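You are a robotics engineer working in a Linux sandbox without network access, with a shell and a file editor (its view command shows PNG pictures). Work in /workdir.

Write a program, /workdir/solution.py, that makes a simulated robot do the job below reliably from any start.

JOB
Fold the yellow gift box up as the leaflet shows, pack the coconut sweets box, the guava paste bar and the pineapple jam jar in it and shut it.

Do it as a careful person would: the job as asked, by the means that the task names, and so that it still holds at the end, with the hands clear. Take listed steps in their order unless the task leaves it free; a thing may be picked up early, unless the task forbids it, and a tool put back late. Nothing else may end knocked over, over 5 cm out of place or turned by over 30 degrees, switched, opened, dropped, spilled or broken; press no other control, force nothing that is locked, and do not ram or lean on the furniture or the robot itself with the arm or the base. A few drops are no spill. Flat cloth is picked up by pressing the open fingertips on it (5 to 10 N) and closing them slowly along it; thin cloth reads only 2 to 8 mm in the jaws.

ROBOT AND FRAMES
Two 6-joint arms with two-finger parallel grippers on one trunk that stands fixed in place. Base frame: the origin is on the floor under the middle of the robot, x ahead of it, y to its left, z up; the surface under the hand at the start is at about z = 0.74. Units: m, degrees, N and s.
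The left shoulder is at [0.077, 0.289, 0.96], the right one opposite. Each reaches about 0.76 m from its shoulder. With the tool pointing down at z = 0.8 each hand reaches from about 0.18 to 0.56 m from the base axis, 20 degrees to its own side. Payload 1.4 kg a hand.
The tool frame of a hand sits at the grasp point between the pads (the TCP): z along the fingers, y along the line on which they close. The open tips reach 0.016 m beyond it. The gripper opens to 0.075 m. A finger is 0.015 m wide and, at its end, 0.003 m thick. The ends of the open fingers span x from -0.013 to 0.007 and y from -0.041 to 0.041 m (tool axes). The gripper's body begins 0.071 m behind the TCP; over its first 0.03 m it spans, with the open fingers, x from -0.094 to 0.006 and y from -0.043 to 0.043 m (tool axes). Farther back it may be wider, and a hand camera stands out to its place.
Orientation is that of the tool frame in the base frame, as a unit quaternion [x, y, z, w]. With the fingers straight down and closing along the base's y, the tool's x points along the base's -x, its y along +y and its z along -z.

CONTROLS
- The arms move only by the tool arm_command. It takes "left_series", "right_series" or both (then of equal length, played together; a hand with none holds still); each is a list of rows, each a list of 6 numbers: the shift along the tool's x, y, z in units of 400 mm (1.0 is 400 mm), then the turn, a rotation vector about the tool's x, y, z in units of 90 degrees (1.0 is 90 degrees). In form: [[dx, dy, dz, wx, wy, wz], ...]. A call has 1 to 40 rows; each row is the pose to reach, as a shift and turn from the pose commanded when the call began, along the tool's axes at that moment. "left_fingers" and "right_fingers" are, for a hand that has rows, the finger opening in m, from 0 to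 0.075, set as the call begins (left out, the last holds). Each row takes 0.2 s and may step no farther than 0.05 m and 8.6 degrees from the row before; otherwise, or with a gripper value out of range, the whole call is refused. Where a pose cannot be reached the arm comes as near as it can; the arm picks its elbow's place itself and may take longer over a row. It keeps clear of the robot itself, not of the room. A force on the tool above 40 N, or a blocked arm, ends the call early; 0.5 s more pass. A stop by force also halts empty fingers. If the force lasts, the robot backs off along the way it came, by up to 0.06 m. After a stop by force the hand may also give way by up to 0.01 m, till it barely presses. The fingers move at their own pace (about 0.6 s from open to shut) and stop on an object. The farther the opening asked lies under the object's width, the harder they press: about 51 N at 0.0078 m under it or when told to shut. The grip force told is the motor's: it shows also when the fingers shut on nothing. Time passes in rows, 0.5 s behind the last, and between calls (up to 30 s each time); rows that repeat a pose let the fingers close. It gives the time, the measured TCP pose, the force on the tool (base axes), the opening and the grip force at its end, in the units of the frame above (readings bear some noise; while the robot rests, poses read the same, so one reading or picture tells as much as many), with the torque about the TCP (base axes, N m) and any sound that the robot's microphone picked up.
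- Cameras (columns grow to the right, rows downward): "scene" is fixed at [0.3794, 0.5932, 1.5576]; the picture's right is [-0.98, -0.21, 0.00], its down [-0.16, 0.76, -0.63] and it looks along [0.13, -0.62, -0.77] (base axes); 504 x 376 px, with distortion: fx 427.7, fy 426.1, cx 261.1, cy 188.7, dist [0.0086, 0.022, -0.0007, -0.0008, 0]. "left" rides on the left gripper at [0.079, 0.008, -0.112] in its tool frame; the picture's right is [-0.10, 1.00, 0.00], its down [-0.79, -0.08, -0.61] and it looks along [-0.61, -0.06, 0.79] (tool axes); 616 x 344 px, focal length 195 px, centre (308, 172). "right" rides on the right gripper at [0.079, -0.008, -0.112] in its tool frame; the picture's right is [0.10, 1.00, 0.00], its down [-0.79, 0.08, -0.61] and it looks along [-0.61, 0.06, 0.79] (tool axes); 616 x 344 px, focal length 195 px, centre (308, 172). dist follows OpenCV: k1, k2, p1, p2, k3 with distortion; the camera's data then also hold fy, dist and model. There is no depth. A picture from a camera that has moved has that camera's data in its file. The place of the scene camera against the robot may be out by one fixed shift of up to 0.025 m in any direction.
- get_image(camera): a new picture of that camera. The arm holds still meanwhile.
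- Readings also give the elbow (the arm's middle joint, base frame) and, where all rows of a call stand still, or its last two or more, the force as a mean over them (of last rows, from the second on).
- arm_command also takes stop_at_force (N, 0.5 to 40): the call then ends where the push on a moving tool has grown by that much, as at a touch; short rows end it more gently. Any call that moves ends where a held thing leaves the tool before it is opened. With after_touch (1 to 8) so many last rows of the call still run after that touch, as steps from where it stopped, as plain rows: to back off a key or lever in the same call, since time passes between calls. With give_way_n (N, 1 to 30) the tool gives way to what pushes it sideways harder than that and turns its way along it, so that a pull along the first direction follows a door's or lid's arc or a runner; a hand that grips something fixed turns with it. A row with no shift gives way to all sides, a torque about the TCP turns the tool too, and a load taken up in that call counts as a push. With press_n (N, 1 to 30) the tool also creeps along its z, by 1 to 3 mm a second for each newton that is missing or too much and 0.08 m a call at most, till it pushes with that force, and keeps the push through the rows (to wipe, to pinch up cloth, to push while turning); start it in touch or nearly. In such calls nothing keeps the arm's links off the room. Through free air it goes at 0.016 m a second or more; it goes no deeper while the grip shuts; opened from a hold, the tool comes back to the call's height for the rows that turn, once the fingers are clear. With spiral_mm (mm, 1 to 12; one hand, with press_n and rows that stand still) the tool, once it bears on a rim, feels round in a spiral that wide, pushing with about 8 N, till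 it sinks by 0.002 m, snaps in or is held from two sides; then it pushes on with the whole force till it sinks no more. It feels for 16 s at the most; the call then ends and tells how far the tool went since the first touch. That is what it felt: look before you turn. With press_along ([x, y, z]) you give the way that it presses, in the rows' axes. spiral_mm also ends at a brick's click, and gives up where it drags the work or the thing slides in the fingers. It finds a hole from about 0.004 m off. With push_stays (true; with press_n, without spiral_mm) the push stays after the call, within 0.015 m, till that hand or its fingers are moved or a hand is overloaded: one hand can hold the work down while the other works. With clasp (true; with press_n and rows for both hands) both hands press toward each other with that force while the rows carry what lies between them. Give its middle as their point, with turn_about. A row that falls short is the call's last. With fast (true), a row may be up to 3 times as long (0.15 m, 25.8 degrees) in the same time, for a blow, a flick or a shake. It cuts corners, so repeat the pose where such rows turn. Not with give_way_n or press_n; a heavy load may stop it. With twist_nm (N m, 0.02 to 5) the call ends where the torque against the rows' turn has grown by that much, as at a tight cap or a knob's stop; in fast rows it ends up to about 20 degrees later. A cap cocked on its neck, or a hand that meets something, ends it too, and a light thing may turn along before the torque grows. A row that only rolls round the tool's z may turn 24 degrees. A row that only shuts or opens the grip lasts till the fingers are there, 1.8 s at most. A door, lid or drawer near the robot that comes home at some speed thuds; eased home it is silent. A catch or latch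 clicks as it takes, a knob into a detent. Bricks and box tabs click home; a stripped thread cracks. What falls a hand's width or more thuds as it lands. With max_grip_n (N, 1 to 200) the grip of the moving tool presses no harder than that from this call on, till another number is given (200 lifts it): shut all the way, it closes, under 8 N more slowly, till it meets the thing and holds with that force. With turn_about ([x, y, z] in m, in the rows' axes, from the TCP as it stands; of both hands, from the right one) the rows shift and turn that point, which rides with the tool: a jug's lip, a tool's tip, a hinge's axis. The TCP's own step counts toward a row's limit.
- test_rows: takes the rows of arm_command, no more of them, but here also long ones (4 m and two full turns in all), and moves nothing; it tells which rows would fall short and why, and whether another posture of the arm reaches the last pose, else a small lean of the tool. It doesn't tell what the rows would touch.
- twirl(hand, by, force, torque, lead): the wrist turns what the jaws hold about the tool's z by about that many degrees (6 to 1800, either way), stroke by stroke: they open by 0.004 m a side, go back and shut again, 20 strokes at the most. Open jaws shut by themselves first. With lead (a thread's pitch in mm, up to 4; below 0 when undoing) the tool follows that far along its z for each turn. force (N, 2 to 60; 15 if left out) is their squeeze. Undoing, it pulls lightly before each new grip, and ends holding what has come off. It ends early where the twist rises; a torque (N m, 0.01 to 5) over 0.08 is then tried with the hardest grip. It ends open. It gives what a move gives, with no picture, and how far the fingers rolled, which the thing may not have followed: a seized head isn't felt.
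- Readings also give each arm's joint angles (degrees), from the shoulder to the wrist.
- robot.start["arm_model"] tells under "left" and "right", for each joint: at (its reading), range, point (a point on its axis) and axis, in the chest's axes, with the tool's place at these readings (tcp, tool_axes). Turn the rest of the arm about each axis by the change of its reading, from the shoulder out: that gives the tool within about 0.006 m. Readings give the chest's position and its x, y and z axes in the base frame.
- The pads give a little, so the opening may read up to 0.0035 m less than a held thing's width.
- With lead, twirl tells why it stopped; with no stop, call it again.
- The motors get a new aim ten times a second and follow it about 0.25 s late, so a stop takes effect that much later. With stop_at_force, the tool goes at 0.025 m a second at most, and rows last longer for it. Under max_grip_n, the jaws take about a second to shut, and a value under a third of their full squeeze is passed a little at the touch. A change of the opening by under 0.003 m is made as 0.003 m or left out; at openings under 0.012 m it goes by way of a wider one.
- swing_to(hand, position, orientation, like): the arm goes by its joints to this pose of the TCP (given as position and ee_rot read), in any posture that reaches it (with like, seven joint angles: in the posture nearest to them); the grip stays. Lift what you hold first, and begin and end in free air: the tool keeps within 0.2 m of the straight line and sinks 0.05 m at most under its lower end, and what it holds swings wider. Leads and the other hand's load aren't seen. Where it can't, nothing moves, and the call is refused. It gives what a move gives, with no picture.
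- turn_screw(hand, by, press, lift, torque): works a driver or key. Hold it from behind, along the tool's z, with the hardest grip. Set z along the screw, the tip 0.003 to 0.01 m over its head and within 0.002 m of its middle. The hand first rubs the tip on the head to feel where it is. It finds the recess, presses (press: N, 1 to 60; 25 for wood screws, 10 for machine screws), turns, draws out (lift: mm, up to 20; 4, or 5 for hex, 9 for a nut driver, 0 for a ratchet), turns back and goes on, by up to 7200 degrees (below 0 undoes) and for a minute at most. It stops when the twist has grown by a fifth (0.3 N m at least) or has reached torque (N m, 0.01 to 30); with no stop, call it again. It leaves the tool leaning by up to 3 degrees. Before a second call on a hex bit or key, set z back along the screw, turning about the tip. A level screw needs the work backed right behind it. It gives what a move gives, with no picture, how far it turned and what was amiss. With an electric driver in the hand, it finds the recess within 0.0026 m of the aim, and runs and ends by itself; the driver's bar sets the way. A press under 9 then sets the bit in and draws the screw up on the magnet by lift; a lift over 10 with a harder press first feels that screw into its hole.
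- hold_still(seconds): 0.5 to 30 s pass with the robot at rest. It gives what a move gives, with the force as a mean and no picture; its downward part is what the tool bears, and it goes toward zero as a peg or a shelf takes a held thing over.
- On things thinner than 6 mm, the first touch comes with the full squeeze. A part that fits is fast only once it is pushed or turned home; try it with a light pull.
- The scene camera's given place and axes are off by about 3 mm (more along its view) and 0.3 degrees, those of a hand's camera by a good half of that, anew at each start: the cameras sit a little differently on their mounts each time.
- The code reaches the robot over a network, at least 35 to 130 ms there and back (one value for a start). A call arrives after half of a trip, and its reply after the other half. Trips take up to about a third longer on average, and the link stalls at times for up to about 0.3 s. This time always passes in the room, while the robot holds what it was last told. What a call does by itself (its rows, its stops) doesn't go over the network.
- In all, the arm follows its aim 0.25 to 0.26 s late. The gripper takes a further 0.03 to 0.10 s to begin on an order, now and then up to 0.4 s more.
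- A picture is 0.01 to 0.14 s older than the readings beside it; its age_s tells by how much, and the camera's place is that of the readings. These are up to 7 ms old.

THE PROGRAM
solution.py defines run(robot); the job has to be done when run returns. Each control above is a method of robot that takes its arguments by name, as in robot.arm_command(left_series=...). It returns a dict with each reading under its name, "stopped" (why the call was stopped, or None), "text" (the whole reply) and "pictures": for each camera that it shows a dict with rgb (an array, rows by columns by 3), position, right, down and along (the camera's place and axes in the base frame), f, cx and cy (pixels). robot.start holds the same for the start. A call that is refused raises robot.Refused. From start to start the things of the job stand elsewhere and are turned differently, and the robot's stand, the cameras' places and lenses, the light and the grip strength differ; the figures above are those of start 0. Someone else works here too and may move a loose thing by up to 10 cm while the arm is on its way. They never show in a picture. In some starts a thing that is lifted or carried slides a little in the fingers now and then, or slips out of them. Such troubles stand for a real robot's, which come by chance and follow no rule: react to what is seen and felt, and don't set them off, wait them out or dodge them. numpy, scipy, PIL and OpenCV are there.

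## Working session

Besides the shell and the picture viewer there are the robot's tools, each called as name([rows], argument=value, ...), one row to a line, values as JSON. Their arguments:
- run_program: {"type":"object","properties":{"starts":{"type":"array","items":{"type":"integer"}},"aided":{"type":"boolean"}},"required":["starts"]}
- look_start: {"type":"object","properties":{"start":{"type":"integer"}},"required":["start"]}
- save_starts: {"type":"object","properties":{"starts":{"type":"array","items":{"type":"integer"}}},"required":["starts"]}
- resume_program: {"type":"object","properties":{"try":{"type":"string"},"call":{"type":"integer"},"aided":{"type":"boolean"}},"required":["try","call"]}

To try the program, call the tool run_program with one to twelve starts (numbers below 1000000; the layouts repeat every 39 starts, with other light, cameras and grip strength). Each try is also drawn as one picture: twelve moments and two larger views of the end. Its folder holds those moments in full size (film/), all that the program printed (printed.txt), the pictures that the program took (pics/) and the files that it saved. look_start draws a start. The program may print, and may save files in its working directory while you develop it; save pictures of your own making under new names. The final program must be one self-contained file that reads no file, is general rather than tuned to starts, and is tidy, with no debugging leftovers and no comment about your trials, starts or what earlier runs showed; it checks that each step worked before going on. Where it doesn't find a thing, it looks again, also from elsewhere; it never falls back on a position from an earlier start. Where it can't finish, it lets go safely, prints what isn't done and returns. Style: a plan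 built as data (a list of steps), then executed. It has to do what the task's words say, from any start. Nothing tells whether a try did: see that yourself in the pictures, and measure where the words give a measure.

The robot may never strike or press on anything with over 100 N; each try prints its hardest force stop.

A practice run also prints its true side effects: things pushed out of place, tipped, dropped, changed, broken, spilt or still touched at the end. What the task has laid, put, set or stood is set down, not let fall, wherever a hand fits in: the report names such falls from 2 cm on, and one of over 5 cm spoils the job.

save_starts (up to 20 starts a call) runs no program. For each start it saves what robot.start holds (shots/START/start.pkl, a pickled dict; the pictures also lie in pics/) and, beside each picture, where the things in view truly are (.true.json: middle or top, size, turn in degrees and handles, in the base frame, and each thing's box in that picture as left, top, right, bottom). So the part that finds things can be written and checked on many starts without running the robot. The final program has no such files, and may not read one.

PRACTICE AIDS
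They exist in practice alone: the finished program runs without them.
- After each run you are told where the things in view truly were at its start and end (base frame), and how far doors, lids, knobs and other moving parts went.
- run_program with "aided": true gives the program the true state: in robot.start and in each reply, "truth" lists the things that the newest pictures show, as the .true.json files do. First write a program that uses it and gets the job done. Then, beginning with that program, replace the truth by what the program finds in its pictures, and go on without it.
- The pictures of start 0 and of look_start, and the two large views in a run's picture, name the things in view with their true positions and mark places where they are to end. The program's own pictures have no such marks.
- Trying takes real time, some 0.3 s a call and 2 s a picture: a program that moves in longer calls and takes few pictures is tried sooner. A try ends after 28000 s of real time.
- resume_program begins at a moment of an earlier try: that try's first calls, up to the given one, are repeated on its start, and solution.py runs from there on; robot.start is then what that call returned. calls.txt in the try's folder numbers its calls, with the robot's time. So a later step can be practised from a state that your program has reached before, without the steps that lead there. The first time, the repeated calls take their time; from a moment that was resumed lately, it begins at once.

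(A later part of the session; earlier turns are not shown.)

```bash
cd /workdir && ls && ls new src
```

```text
__pycache__
a1.py
a10.py
a2.py
a3.py
a4.py
a5.py
a6.py
a7.py
a8.py
a9.py
ang.py
b1.py
b2.py
b3.py
b4.py
b5.py
b6.py
b7.py
b8.py
b9.py
blank.py
c1.py
c2.py
c3.py
c4.py
c5.py
c6.py
c7.py
c8.py
calib.pkl
chk.py
d1.py
d2.py
d3.py
d4.py
dev.py
dry.py
e1.py
e10.py
e11.py
e12.py
e13.py
e14.py
e15.py
e16.py
e17.py
e18.py
e19.py
e2.py
e20.py
e21.py
e22.py
e23.py
e24.py
e25.py
e26.py
e27.py
e28.py
e29.py
e3.py
e30.py
e31.py
e32.py
e33.py
e34.py
e4.py
e5.py
e6.py
e7.py
e8.py
e9.py
flat.py
geo.py
goods.pkl
kin.py
leaf.py
lib.py
mk
model.py
new
nlib.py
pics
pics.py
plan.py
pr
runs
shots
solution.py
src
src_ctx6
start0
t
top.py
v
v1.py
new:
a_geom.py
b_blank.py
c_see.py
z_dev.py

src:
a_geom.py
b_model.py
c_arm.py
d_cal.py
f_steps.py
z_dev.py
```

```bash
cd /workdir && cat new/a_geom.py new/b_blank.py new/c_see.py new/z_dev.py nlib.py
```

```text
"""Folds a flat gift box with two arms, packs three sweets in it and shuts it.

Poses are 4 x 4 matrices in the base frame, in metres. The box's own frame has u toward the lid, v to its left
and z up; places on the box are written in millimetres and all angles in degrees.
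"""
from collections import namedtuple

import cv2
import numpy as np
from numpy.linalg import inv, norm
from scipy.ndimage import map_coordinates
from scipy.optimize import least_squares
from scipy.spatial.transform import Rotation

HANDS = ("left", "right")
OTHER = {"left": "right", "right": "left"}
SIGN = {"left": 1, "right": -1}
TABLE = 0.74
TABLE_EDGE = 0.305


class Trouble(Exception):
    """A step can't be carried on as it was begun."""


# ------------------------------------------------------------------ geometry

def unit(v):
    v = np.asarray(v, float)
    return v / (norm(v, axis=-1, keepdims=True) + 1e-12)


def cs(degrees):
    return np.cos(np.radians(degrees)), np.sin(np.radians(degrees))


def way(degrees):
    """Direction in a frame's x-z plane."""
    return np.insert(cs(degrees), 1, 0)


def spin(vector):
    return cv2.Rodrigues(np.array(vector, float))[0]


def rot(axis, degrees):
    axis = np.eye(3)["xyz".index(axis)] if isinstance(axis, str) else axis
    return spin(np.radians(degrees) * unit(axis))


def rotvec(R):
    return Rotation.from_matrix(R[:3, :3]).as_rotvec()


def pose(position=(0, 0, 0), R=np.eye(3)):
    T = np.eye(4)
    T[:3, :3], T[:3, 3] = R, position
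    return T


def shift(x=0, y=0, z=0):
    return pose(np.array([x, y, z]) / 1000)


def twist(x):
    return pose(x[:3], spin(x[3:6]))


def apply(T, points):
    return np.asarray(points) @ T[:3, :3].T + T[:3, 3]


def between(A, B, s):
    return pose(A[:3, 3] + s * (B[:3, 3] - A[:3, 3]), A[:3, :3] @ spin(s * rotvec(A[:3, :3].T @ B[:3, :3])))


def gap(A, B):
    """Distance (mm) and turn between two poses."""
    return 1000 * norm(A[:3, 3] - B[:3, 3]), np.degrees(norm(rotvec(A[:3, :3].T @ B[:3, :3])))


def place(x, y, yaw):
    """Pose of something that lies on the table."""
    return pose((x / 1000, y / 1000, TABLE), rot("z", yaw))


def planar(T):
    return np.array([1000 * T[0, 3], 1000 * T[1, 3], np.degrees(np.arctan2(T[1, 0], T[0, 0]))])


def aim(at, fingers, camera, side=0.0):
    """Hand pose with the fingertips at a place (mm). With side, it is the tip that lies so far along the tool's y."""
    z = unit(fingers)
    y = unit(np.cross(z, camera))
    R = np.stack([np.cross(y, z), y, z], 1)
    return pose((np.array(at) - R @ (0, side, 16)) / 1000, R)


def poke(at, lean, heading, camera):
    """Hand pose with the fingers leaning toward one heading and the camera standing out toward another."""
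    R = rot("z", heading) @ rot("y", -lean)
    return aim(at, R @ (0, 0, -1), R @ rot("z", camera - heading) @ (1, 0, 0))


def polar(r, angle, along=0.0, off=0.0):
    """Point in a crease's frame, on a flap that stands at an angle; off is toward the flap's outer face."""
    return r * way(angle) + off * way(angle - 90) + (0, along, 0)


def jaws(angle, r, along, slant=0.0, camera=1, off=0.0, tilt=None, side=0.0):
    """Hand pose in a crease's frame: the fingers lie in the flap's plane, or at tilt, and point at the crease."""
    R = rot("y", -(angle if tilt is None else tilt)) @ rot("z", slant)
    return aim(polar(r, angle, along, off), R @ (-1, 0, 0), R @ (0, camera, 0), side)


# ------------------------------------------------------------------ the blank

CARD = 2.7
Panel = namedtuple("Panel", "parent crease outward outline")


def cut_blank():
    """Every panel with its parent, a point on its crease, the way from there into it, and its outline."""
    def both_halves(half):
        return half + [(u, -v) for u, v in half[::-1]]

    def arc(u, v, r, first, last, count):
        return [(u + r * cs(a)[0], v + r * cs(a)[1]) for a in np.linspace(first, last, count)]

    ear = [(60, 95), (104.5, 95), (103.5, 122), (91, 147), (63, 147), (60, 143.5)]
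    inner = [(54, 156.2), (51, 206), (39.5, 206), (39, 209), (20, 209), (19.5, 206)]
    wing = [(109, 87.3), (208, 87.3), (194.5, 129.5), (156, 129.5), (135, 117), (119, 104), (111, 94)]
    panels = {
        "base": Panel(None, None, None, both_halves([(-56.5, 98.2), (56.5, 98.2)])),
        "front": Panel("base", (-56.5, 0), (-1, 0), both_halves([(-56.5, 95), (-107, 95)] + arc(-107, 0, 11, 90, 15, 4))),
        "back": Panel("base", (56.5, 0), (1, 0), both_halves([(56.5, 95), (107.5, 95)])),
        "lid": Panel("back", (107.5, 0), (1, 0), both_halves([(107.5, 87.3), (216, 87.3)])),
        "tuck": Panel("lid", (216, 0), (1, 0), both_halves([(216, 82.5)] + arc(238.5, 60.5, 22, 90, 0, 5))),
    }
    for side, s in SIGN.items():
        for name, parent, v, outline in (
                ("front ear", "front", 95, [(-u, v) for u, v in ear]),
                ("back ear", "back", 95, ear),
                ("outer", "base", 98.2, [(-57, 98.2), (57, 98.2), (57, 149.3), (-57, 149.3)]),
                ("top", side + " outer", 149.3, [(-54, 149.3), (54, 149.3), (54, 156.2), (-54, 156.2)]),
                ("inner", side + " top", 156.2, inner + [(-u, v) for u, v in inner[::-1]]),
                ("wing", "lid", 87.3, wing)):
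            panels[f"{side} {name}"] = Panel(parent, (0, s * v), (0, s), [(u, s * v) for u, v in outline])
    return panels


PANELS = cut_blank()


def panel_poses(angle):
    """How each panel has moved from where it lay in the flat blank."""
    poses = {"base": np.eye(4)}
    for name, panel in list(PANELS.items())[1:]:
        pivot = np.array([*panel.crease, CARD / 2]) / 1000
        R = rot((panel.outward[1], -panel.outward[0], 0), angle.get(name, 0))
        poses[name] = poses[panel.parent] @ pose(pivot - R @ pivot, R)
    return poses


def crease_frame(name, angle):
    """Frame of a panel's crease in the box: x where the panel would lie unfolded, y along the crease."""
    panel = PANELS[name]
    heading = np.degrees(np.arctan2(panel.outward[1], panel.outward[0]))
    return panel_poses(angle)[panel.parent] @ shift(*panel.crease, CARD / 2) @ pose(R=rot("z", heading))


def carried_by(name, parent):
    return name is not None and (name == parent or carried_by(PANELS[name].parent, parent))


def rim_points(outline, spacing=5):
    """Points (m) along a panel's outline on its lower face, and the outline's direction there."""
    points, tangents = [], []
    for a, b in zip(np.array(outline), np.roll(outline, -1, 0)):
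        count = max(1, round(norm(b - a) / spacing))
        points += [(*(a + (b - a) * (k + 0.5) / count), 0) for k in range(count)]
        tangents += [(*unit(b - a), 0)] * count
    return np.array(points) / 1000, np.array(tangents)


RIMS = {name: rim_points(panel.outline) for name, panel in PANELS.items()}
RIM_PANEL = np.concatenate([[name] * len(rim[0]) for name, rim in RIMS.items()])


def rims(box, angle):
    """The rim points of all panels in the base frame: on the lower and upper faces, and their directions."""
    poses = [(box @ T, RIMS[name]) for name, T in panel_poses(angle).items()]
    lower = np.concatenate([apply(T, rim[0]) for T, rim in poses])
    upper = np.concatenate([apply(T, rim[0] + (0, 0, CARD / 1000)) for T, rim in poses])
    return lower, upper, np.concatenate([rim[1] @ T[:3, :3].T for T, rim in poses])


# ------------------------------------------------------------------ seeing

def camera_pose(picture):
    axes = np.array([picture["right"], picture["down"], picture["along"]]).T
    return pose(picture["position"], Rotation.from_matrix(axes).as_matrix())


def sample(image, pixels, order=1):
    return map_coordinates(image, [pixels[..., 1], pixels[..., 0]], order=order, mode="constant")


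class View:
    """A picture, its camera's pose, and how far (mm, degrees) that pose may be out."""

    def __init__(self, picture, T, doubt):
        self.picture, self.T = picture, T
        self.doubt = np.repeat([doubt[0] / 1000, np.radians(doubt[1])], 3)
        self.rgb = picture["rgb"].astype(np.float32)
        red, green, blue = np.moveaxis(cv2.GaussianBlur(self.rgb, (0, 0), 0.7), -1, 0)
        self.yellow = self.rgb[..., :2].mean(-1) - self.rgb[..., 2]
        self.card = ((green - blue) > 0.36 * (green + blue + 12)) & (green > 0.55 * red)
        self.other = ~self.card & (np.maximum(red, green) > 80)
        self.vote = self.card - 2.0 * self.other

    def project(self, points):
        """Pixels of points, and whether they lie before the camera."""
        c, local = self.picture, apply(inv(self.T), points)
        x, y = np.moveaxis(local[..., :2] / np.maximum(local[..., 2:], 0.01), -1, 0)
        if "dist" in c:
            k1, k2, p1, p2, k3 = c["dist"]
            r2 = x * x + y * y
            scale = 1 + r2 * (k1 + r2 * (k2 + r2 * k3))
            x, y = (x * scale + 2 * p1 * x * y + p2 * (r2 + 2 * x * x), y * scale + p1 * (r2 + 2 * y * y) + 2 * p2 * x * y)
        return np.stack([c["cx"] - 0.5 + c["f"] * x, c["cy"] - 0.5 + c.get("fy", c["f"]) * y], -1), local[..., 2] > 0.02

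    def silhouette(self, lower, upper):
        """The pixels that the box would cover."""
        mask = np.zeros(self.card.shape, np.uint8)
        for face in (lower, upper):
            pixels, ahead = self.project(face)
            pixels = np.round(np.clip(pixels, -4000, 4000) * 8).astype(np.int32)
            for name in PANELS:
                outline = pixels[(RIM_PANEL == name) & ahead]
                if len(outline) > 2:
                    cv2.fillPoly(mask, [outline], 1, shift=3)
        return cv2.morphologyEx(mask, cv2.MORPH_CLOSE, np.ones((3, 3), np.uint8))

    def edges(self, lower, upper, tangents, reach):
        """Match the box's silhouette to the yellow's edge, within reach (m).

        Gives the rim points that found an edge, their places, how their pixels move outward as they move,
        how far outward the edge lies, and how many rim points were in plain sight."""
        mask = self.silhouette(lower, upper)
        (low, ahead), high = self.project(lower), self.project(upper)[0]
        normals = unit(self.project(lower + tangents * 0.001)[0] - low) @ ((0, 1), (-1, 0))
        middle = (low + high) / 2
        beyond = 2.5 + np.abs(np.sum((high - low) * normals, 1, keepdims=True)) / 2
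        normals *= np.where(sample(mask, middle + normals * beyond, 0), -1, 1)[:, None]
        outer = np.sum((high - low) * normals, 1, keepdims=True) > 0
        points, pixels = np.where(outer, upper, lower), np.where(outer, high, low)
        inside = np.all((pixels > 6) & (pixels < np.array(mask.shape[::-1]) - 7), 1)
        bare = [sample(mask, pixels + normals * step, 0) for step in (-3, 2, 5)]
        k = np.flatnonzero(ahead & inside & (bare[0] > 0) & (bare[1] + bare[2] == 0))
        points, pixels, normals = points[k], pixels[k], normals[k]

        span = np.clip(reach * self.picture["f"] / norm(points - self.T[:3, 3], axis=1), 2, 40)
        steps = np.linspace(-1, 1, 41) * span[:, None]
        line = pixels[:, None] + steps[..., None] * normals[:, None]
        out = normals[:, None]
        fall = sample(self.yellow, line - 0.8 * out) - sample(self.yellow, line + 0.8 * out)
        fall *= sample(self.card, line - 2.5 * out, 0) & sample(self.other, line + 3 * out, 0)
        best = np.argmax(fall * (1 - 0.5 * np.linspace(-1, 1, 41) ** 2), 1)
        found = fall[np.arange(len(k)), best] > 10
        slopes = np.stack([np.sum((self.project(points + 1e-4 * e)[0] - pixels) * normals, 1) for e in np.eye(3)], 1) / 1e-4
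        in_sight = np.all([sample(self.card | self.other, pixels + normals * step, 0) for step in (-3, 3)], 0)
        return k[found], points[found], slopes[found], steps[np.arange(len(k)), best][found], in_sight.sum()


def fit_box(views, box, angle, loose=(), reaches=(24, 16, 10, 6, 4, 3, 3), doubt=(30, 10)):
    """Fit the box's place, the loose creases and the cameras' small errors to the silhouettes in all views.

    Gives the place, the angles, and the numbers of rim points that agree and that were in sight."""
    loose, start, cameras = list(loose), dict(angle), [view.T for view in views]
    own = 3 + len(loose)
    spread = np.concatenate([[doubt[0] / 1000] * 2, np.radians([doubt[1]] + [12] * len(loose))] + [v.doubt for v in views])
    moved = [np.array([carried_by(name, crease) for name in RIM_PANEL]) for crease in loose]
    x, origin = np.zeros(len(spread)), planar(box)
    for reach in reaches:
        shape, rows, misses, in_sight = rims(box, angle), [], [], 0
        creases = [box @ crease_frame(name, angle) for name in loose]
        for i, view in enumerate(views):
            k, points, slopes, miss, count = view.edges(*shape, reach / 1000)
            row = np.zeros((len(k), len(x)))
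            row[:, :2], row[:, 2] = slopes[:, :2], np.cross(points - box[:3, 3], slopes)[:, 2]
            for j, crease in enumerate(creases):
                row[:, 3 + j] = -np.cross(points - crease[:3, 3], slopes) @ crease[:3, 1] * moved[j][k]
            R = view.T[:3, :3]
            row[:, own + 6 * i:own + 6 * i + 6] = -np.c_[slopes @ R, np.cross(points - view.T[:3, 3], slopes) @ R]
            rows.append(row)
            misses.append(miss)
            in_sight += count
        J, miss, step = np.concatenate(rows), np.concatenate(misses), np.zeros(len(x))
        for scale in (reach / 2, reach / 3, reach / 4, reach / 5):
            weight = 1 / (scale ** 2 + (miss - J @ step) ** 2) / 4
            step = np.linalg.solve(J.T * weight @ J + np.diag(spread ** -2.0), J.T @ (weight * miss) - x / spread ** 2)
        x += step
        box = place(*(origin + np.r_[1000 * x[:2], np.degrees(x[2])]))
        angle = {**start, **{name: start[name] + np.degrees(x[3 + j]) for j, name in enumerate(loose)}}
        for i, view in enumerate(views):
            view.T = cameras[i] @ twist(x[own + 6 * i:])
    return box, angle, int(np.sum(np.abs(miss - J @ step) < 1.2)), int(in_sight)


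def search_box(views, near, angle, far=130, turn=45):
    """The place, up to so far from an expected one, at which most of the box falls on yellow."""
    points = np.mean(rims(np.eye(4), angle)[:2], 0)[::4]
    best = planar(near)
    for span, count, yaws in ((far, 27, np.arange(-turn, turn + 1, 5)), (12, 7, np.arange(-4, 5, 2))):
        grid = np.stack(np.meshgrid(*[np.linspace(-span, span, count)] * 2, [0]), -1).reshape(-1, 3)
        scores = []
        for yaw in yaws:
            spots = apply(place(*(best + (0, 0, yaw))), points) + grid[:, None] / 1000
            seen = [(view, *view.project(spots)) for view in views]
            scores.append(sum((sample(cv2.blur(view.vote, (5, 5)), pixels, 0) * ahead).sum(1) for view, pixels, ahead in seen))
        i, j = np.unravel_index(np.argmax(scores), np.shape(scores))
        best = best + grid[j] + (0, 0, yaws[i])
    return place(*best)


def scan_crease(views, box, angle, name, options):
    """The angle of one crease, out of some options, that explains the pictures best."""
    def score(option):
        shape = rims(box, {**angle, name: option})[:2]
        return sum(np.sum((view.card - 1.0 * view.other)[view.silhouette(*shape) > 0]) for view in views)
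    scores = np.array([score(option) for option in options])
    return options[np.argmax(scores - 0.3 * np.abs(np.array(options) - angle[name]))]


# ---- development aids
import pickle, time
NAMES={'front':'front wall','back':'back wall','lid':'lid','tuck':'tuck flap'}
for _w in HANDS: NAMES.update({_w+' front ear':_w+' front ear',_w+' back ear':_w+' back ear',_w+' outer':_w+' outer wall',_w+' top':_w+' wall top',_w+' inner':_w+' inner wall',_w+' wing':_w+' lid wing'})
def short(k): return k if ' ' not in k else k[0].upper()+''.join(w[0] for w in k.split()[1:])
def true_angles(things):
    T={t['name']:t for t in things or []}; return {k:T['yellow gift box '+v]['now'] for k,v in NAMES.items() if 'yellow gift box '+v in T}
def true_box(things):
    T={t['name']:t for t in things or []}; P=[];Q=[]
    known={'front wall':(-56.5,0),'back wall':(56.5,0),'left outer wall':(0,98.2),'right outer wall':(0,-98.2)}
    for n,p in known.items():
        if 'yellow gift box '+n in T: P.append(p); Q.append(T['yellow gift box '+n]['pivot'][:2])
    if 'yellow gift box' in T: P.append((0,0)); Q.append(T['yellow gift box']['centre'][:2])
    if len(P)<2: return None
    P=np.array(P)@[1,1j];Q=np.array(Q)@[1,1j]*1000
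    a=np.angle(np.sum((Q-Q.mean())*np.conj(P-P.mean()))); t=Q.mean()-P.mean()*np.exp(1j*a)
    return place(t.real,t.imag,np.degrees(a))
"""offline helpers for the new sources"""
import glob,sys,os,json,pickle,time
exec(''.join(open(f).read() for f in sorted(glob.glob('/workdir/new/*.py'))))
np.set_printoptions(precision=2, suppress=True, linewidth=200)
def start(s): return pickle.load(open(f'/workdir/shots/{s}/start.pkl','rb'))
def log(run): return pickle.load(open(glob.glob(f'/workdir/runs/{run}*/log.pkl')[0],'rb'))
def things(s,cam='scene'): return json.load(open(glob.glob(f'/workdir/shots/{s}/pics/*{cam}.true.json')[0]))['things']
def sheet(ims,name='v/a.png',n=3):
    H=max(i.shape[0] for i in ims); W=max(i.shape[1] for i in ims); ims=[np.pad(i,((0,H-i.shape[0]),(0,W-i.shape[1]),(0,0))) for i in ims]
    ims=ims+[ims[0]*0]*(-len(ims)%n); cv2.imwrite(name,np.vstack([np.hstack(ims[i:i+n]) for i in range(0,len(ims),n)])[...,::-1])
def overlay(view,box,angle,k=1,text=''):
    im=cv2.resize(view.picture['rgb'],None,fx=k,fy=k,interpolation=cv2.INTER_AREA if k<1 else cv2.INTER_CUBIC)
    px,ah=view.project(rims(box,angle)[1])
    for p in (px[ah]+.5)*k-.5:
        if 0<=p[0]<im.shape[1]-1 and 0<=p[1]<im.shape[0]-1: im[int(p[1]+.5),int(p[0]+.5)]=(0,0,255)
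    cv2.putText(im,text,(4,14),0,.45,(255,0,255),1); return im
```

```bash
cd /workdir && cat src/c_arm.py src/d_cal.py
```

```text
# ---------------------------------------------------------------- arms

JOINTS = [0, 1, 3, 4, 5, 6]
FRICTION = np.radians([0.31, 1.2, 0.85, 0.70, 0.74, 0.68])
STIFFNESS = np.array([80.0, 80.0, 80.0, 11.0, 10.0, 10.0])
PLAY = np.radians([0.18, 0.0, 0.0, 0.0, 0.06, 0.08])
TIP = np.array([0.0, 0.0, 0.016])


class Trouble(Exception):
    """A step can't be carried out."""


class Arm:
    """Kinematics of one arm, with the joint errors that the cameras have measured."""

    def __init__(self, start, hand):
        model = start["arm_model"][hand]
        chest = pose(start["chest position"], np.array(start["chest axes"]).T)
        self.hand = hand
        self.q0 = np.radians(model["at"])[JOINTS]
        self.limits = np.radians(model["range"])[JOINTS]
        self.points = apply(chest, np.array(model["point"])[JOINTS])
        self.axes = unit(np.array(model["axis"])[JOINTS] @ chest[:3, :3].T)
        self.home = chest @ pose(model["tcp"], Rotation.from_matrix(np.array(model["tool_axes"]).T).as_matrix())
        self.errors = np.zeros(14)
        self.way = np.zeros(6)
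        self.push = np.zeros(3)
        self.read(start)
        self.command = self.chain(self.q)[0]
        self.goal = self.pose()

    def chain(self, q):
        R, t = np.eye(3), np.zeros(3)
        points, axes = np.empty((6, 3)), np.empty((6, 3))
        for i in range(6):
            points[i], axes[i] = R @ self.points[i] + t, R @ self.axes[i]
            R = R @ spin(self.axes[i] * (q[i] - self.q0[i]))
            t = points[i] - R @ self.points[i]
        return pose(t, R) @ self.home, points, axes

    def solve(self, goal, q):
        """Joint angles for a pose, and whether they reach it."""
        q = np.array(q, float)
        for _ in range(40):
            T, points, axes = self.chain(q)
            miss = np.r_[goal[:3, 3] - T[:3, 3], rotvec(goal[:3, :3] @ T[:3, :3].T)]
            if np.abs(miss).max() < 3e-5:
                return q, True
            J = np.vstack([np.cross(axes, T[:3, 3] - points).T, axes.T])
            dq = np.linalg.solve(J.T @ J + 1e-5 * np.eye(6), J.T @ miss)
            q += dq * min(1.0, 0.3 / np.abs(dq).max())
        return q, False

    def read(self, reply):
        T = pose(reply[self.hand + "_position"], Rotation.from_quat(reply[self.hand + "_ee_rot"]).as_matrix())
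        self.q = self.solve(T, np.radians(reply[self.hand + "_joint angles"])[JOINTS])[0]
        self.width = reply[self.hand + "_gripper_width"]

    def bias(self, q, way, errors=None):
        """How far the links stand from the motors' readings: offsets, play and the wrist's sag."""
        errors = self.errors if errors is None else errors
        T, points, axes = self.chain(q)
        load = np.sum(np.cross(apply(T, (-0.04, 0, -0.1)) - points[3:5], (0, 0, -9.0)) * axes[3:5], axis=1)
        return errors[:6] - PLAY * way + np.r_[0, 0, 0, (errors[6:8] + [0.008, 0]) * load, 0]

    def pose(self):
        return self.chain(self.q + self.bias(self.q, self.way))[0]

    def motor_path(self, poses, pushes):
        """Commanded poses that make the tool follow these true poses despite the joints' friction."""
        q, way, commands = self.q.copy(), self.way.copy(), []
        link = q + self.bias(q, way)
        for goal, push in zip(poses, pushes):
            link, reached = self.solve(goal, link)
            want = link - self.bias(link - self.errors[:6], way)
            moving = np.abs(want - q) > np.radians(0.1)
            way = np.where(moving, np.sign(want - q), way)
            q = np.where(moving, want, q)
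            _, points, axes = self.chain(q)
            spring = np.sum(np.cross(apply(goal, TIP) - points, push) * axes, axis=1) / STIFFNESS
            aim = q + FRICTION * way + spring
            if not reached or np.any(np.abs(aim - self.limits.mean(1)) > np.diff(self.limits)[:, 0] / 2 - 0.01):
                raise Trouble(f"the {self.hand} arm can't reach {np.round(goal[:3, 3], 3)} {np.degrees(aim).round()}")
            commands.append(self.chain(aim)[0])
        return commands, way


class Rig:
    """Both arms, their cameras and the link to the robot."""

    def __init__(self, robot):
        self.robot = robot
        self.reply = robot.start
        self.arm = {h: Arm(robot.start, h) for h in HANDS}

    def take(self, reply):
        self.reply = reply
        for arm in self.arm.values():
            arm.read(reply)

    def move(self, left=None, right=None, step=0.025, turn=5.0, hold=0, fingers=None, push=None, **options):
        """Take the hands through true poses, in step with each other."""
        fingers, push = fingers or {}, push or {}
        paths = {h: [p] if isinstance(p, np.ndarray) else list(p)
                 for h, p in zip(HANDS, (left, right)) if p is not None}
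        count = max(map(len, paths.values()), default=0)
        paths = {h: [self.arm[h].goal] + p + p[-1:] * (count - len(p)) for h, p in paths.items()}
        poses = {h: [] for h in paths}
        for i in range(count):
            far, round_ = np.max([gap(p[i], p[i + 1]) for p in paths.values()], axis=0)
            n = max(1, int(np.ceil(max(far / step, round_ / turn))))
            for h, p in paths.items():
                poses[h] += [between(p[i], p[i + 1], (k + 1) / n) for k in range(n)]
        plans = {}
        for h, p in poses.items():
            arm = self.arm[h]
            before, arm.push = arm.push, np.array(push.get(h, arm.push), float)
            plans[h] = arm.motor_path(p, np.linspace(before, arm.push, len(p) + 1)[1:])
        hands = sorted(set(paths) | set(fingers))
        rows = [{h: self.arm[h].command for h in hands}]
        for i in range(max(map(len, poses.values()), default=0)):
            last, new = rows[-1], {h: plans[h][0][i] if h in plans else rows[0][h] for h in hands}
            far, round_ = np.max([gap(last[h], new[h]) for h in hands], axis=0)
            n = max(1, int(np.ceil(max(far / 0.048, round_ / 8.3))))
            rows += [{h: between(last[h], new[h], (k + 1) / n) for h in hands} for k in range(n)]
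        rows = rows[1:] + rows[-1:] * (hold if count else max(hold, 1))
        for h in paths:
            self.arm[h].goal, self.arm[h].way = paths[h][-1], plans[h][1]
        while rows:
            n = next((i for i, row in enumerate(rows)
                      if i == 40 or any(gap(self.arm[h].command, row[h])[1] > 160 for h in hands)), len(rows))
            call = {h + "_fingers": float(w) for h, w in fingers.items()}
            for h in hands:
                steps = [inv(self.arm[h].command) @ row[h] for row in rows[:n]]
                call[h + "_series"] = [np.r_[D[:3, 3] / 0.4, rotvec(D) / (np.pi / 2)].tolist() for D in steps]
                self.arm[h].command = rows[n - 1][h]
            rows = rows[n:]
            self.take(self.robot.arm_command(**call, **options))
            if self.reply["stopped"] or "out of reach" in self.reply["text"]:
                slipped = "left the tool" in (self.reply["stopped"] or "")
                pushes = {h: self.arm[h].push for h in hands}
                self.resync(*hands)
                if slipped:
                    ends = {h: p[-1] for h, p in paths.items()}
                    return self.move(**ends, step=step, turn=turn, hold=hold, fingers=fingers, push=pushes, **options)
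                return False
        return True

    def resync(self, *hands):
        """Rows count from the commanded pose, which a stop leaves uncertain: set it to where the hand is."""
        for h in hands:
            arm, now = self.arm[h], self.reply
            arm.command, arm.push = arm.chain(arm.q)[0], np.zeros(3)
            try:
                self.take(self.robot.swing_to(hand=h, position=now[h + "_position"], orientation=now[h + "_ee_rot"],
                                              like=now[h + "_joint angles"]))
            except self.robot.Refused as refusal:
                print("refused", refusal)
            arm.goal = arm.pose()
        for h in set(HANDS) - set(hands):
            arm = self.arm[h]
            arm.command, arm.push = arm.chain(arm.q)[0], np.zeros(3)

    def settle(self, *hands, within=0.002, tries=2):
        """Correct what the hands have fallen short of their goals in free air."""
        for _ in range(tries):
            off = {h: self.arm[h].goal for h in hands if gap(self.arm[h].goal, self.arm[h].pose())[0] > within}
            if not off:
                return
            self.move(**off, hold=2)

    def picture(self, camera):
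        return self.robot.get_image(camera=camera)["pictures"][camera]


def tool(tip, lean=0., heading=0., roll=0.):
    """Hand pose with its fingertips at tip (mm), leaning toward a heading, and rolled about the fingers."""
    R = rot("z", heading) @ rot("y", -lean) @ np.diag([-1., 1, -1]) @ rot("z", -roll)
    return pose(np.array(tip) / 1000 - R @ TIP, R)

def mount(rig, hand):
    c = rig.robot.start["pictures"][hand] if not hasattr(rig,'mounts') else None
    arm = rig.arm[hand]
    return inv(arm.chain(arm.q0)[0]) @ cam_pose(c)

def calibrate(rig, B):
    M = {h: mount(rig, h) for h in HANDS}
    views = []
    for (u, v, z, lean, heading, roll) in ((20,130,100,10,-20,-40),(-40,110,60,20,-20,40),(90,110,70,15,-30,-50),(-20,120,70,35,-30,0)):
        P = {}
        for h, s in zip(HANDS, (1, -1)):
            p = apply(B, np.array([u, 0, z]) / 1000) + [0, s * v / 1000, 0]
            P[h] = tool(p * 1000, lean + (s < 0) * 10, heading * s + (s < 0) * 20, roll * s)
        rig.move(**P, hold=2)
        for h in HANDS:
            c = rig.picture(h); arm = rig.arm[h]
            X, n, m, res = fit_flat(c, inv(arm.pose() @ M[h]) @ B)
            if n > 100: views.append((h, arm.q.copy(), arm.way.copy(), X))
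    pts = np.array([[-.1, .15, 0], [-.1, -.15, 0], [.2, 0, 0]])
    def f(x):
        E = {"left": x[:14], "right": x[14:28]}; Bx = on_table(*x[28:]); r = []
        for h, q, way, X in views:
            arm = rig.arm[h]; T = arm.chain(q + arm.bias(q, way, E[h]))[0]
            D = inv(T) @ Bx @ inv(X) @ inv(M[h] @ twist(E[h][8:]))
            r.append(np.r_[D[:3, 3] / .001, rotvec(D) / .003])
        sig = np.r_[np.radians([.7, 1, 1, 2, 2, 2, .7, .5]), [.002] * 3, [.003] * 3]
        return np.r_[np.ravel(r), x[:14] / sig, x[14:28] / sig]
    r = least_squares(f, np.r_[np.zeros(28), planar(B)], x_scale=.01)
    print('cal rms', np.sqrt(np.mean(r.fun[:-28] ** 2)), np.degrees(r.x[:8]).round(1), np.degrees(r.x[14:22]).round(1), r.x[8:11], r.x[22:25], diff(on_table(*r.x[28:]), B))
    rig.mount = {}
    for h, e in zip(HANDS, (r.x[:14], r.x[14:28])):
        rig.arm[h].errors = e; rig.arm[h].goal = rig.arm[h].pose(); rig.mount[h] = M[h] @ twist(e[8:])
    return on_table(*r.x[28:])

def aim(at, z, x, point=(0, 0, 16)):
    """Hand pose with the fingers along z, the camera's side toward x, and a point of the hand (mm) at a place (mm)."""
    z = unit(z); y = unit(np.cross(z, x)); R = np.stack([np.cross(y, z), y, z], 1)
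    return pose((np.array(at) - R @ point) / 1000, R)

def hinge(name, angles={}):
    """Frame of a crease in the box: x into the flat panel, y along the crease, z up."""
    parent, at, out, _ = PANELS[name]
    return panel_poses(angles)[parent] @ pose((at[0] / 1000, at[1] / 1000, CARD / 2), rot("z", np.degrees(np.arctan2(out[1], out[0]))))

def jaws(angle, out, along, lean=0., camera=1, up=0., tilt=None, gap=0.):
    """Hand pose in a crease's frame: fingertips at a point of the flap, fingers in the flap's plane toward the crease."""
    point = rot("y", -angle) @ np.array([out, along, up])
    R = rot("y", -(angle if tilt is None else tilt)) @ rot("z", lean)
    return aim(point, R @ (-1, 0, 0), R @ (0, camera, 0), (0, -camera * gap / 2, 16))

def polar(r, angle, along=0., off=0.):
    """Point (mm) in a crease's frame, on a flap that stands at an angle; off is toward the flap's outer face."""
    return rot("y", -angle) @ np.array([r, along, -off])

def place(x, y, yaw): return on_table(x / 1000, y / 1000, np.radians(yaw))
def lift(mm): return pose((0, 0, mm / 1000))

def insist(rig, hand, tries=1, most=8.):
    """Push harder by what the hand has fallen short under its load."""
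    arm = rig.arm[hand]
    for _ in range(tries):
        T = arm.pose(); miss = apply(arm.goal, TIP) - apply(T, TIP)
        if norm(miss) < .002: return
        _, points, axes = arm.chain(arm.q)
        J = np.cross(axes, apply(T, TIP) - points).T
        push = arm.push + np.linalg.solve(J / STIFFNESS @ J.T + 5e-4 * np.eye(3), miss)
        rig.move(**{hand: arm.goal}, push={hand: push * min(1, most / norm(push))}, hold=1)

def poke(at, lean, heading, camera, point=(0, 0, 16)):
    """Hand pose with the fingertips at a place (mm), leaning toward a heading, the camera's side toward another."""
    return aim(at, rot("z", heading) @ rot("y", -lean) @ (0, 0, -1), rot("z", heading) @ rot("y", -lean) @ rot("z", camera - heading) @ (1, 0, 0), point)
```

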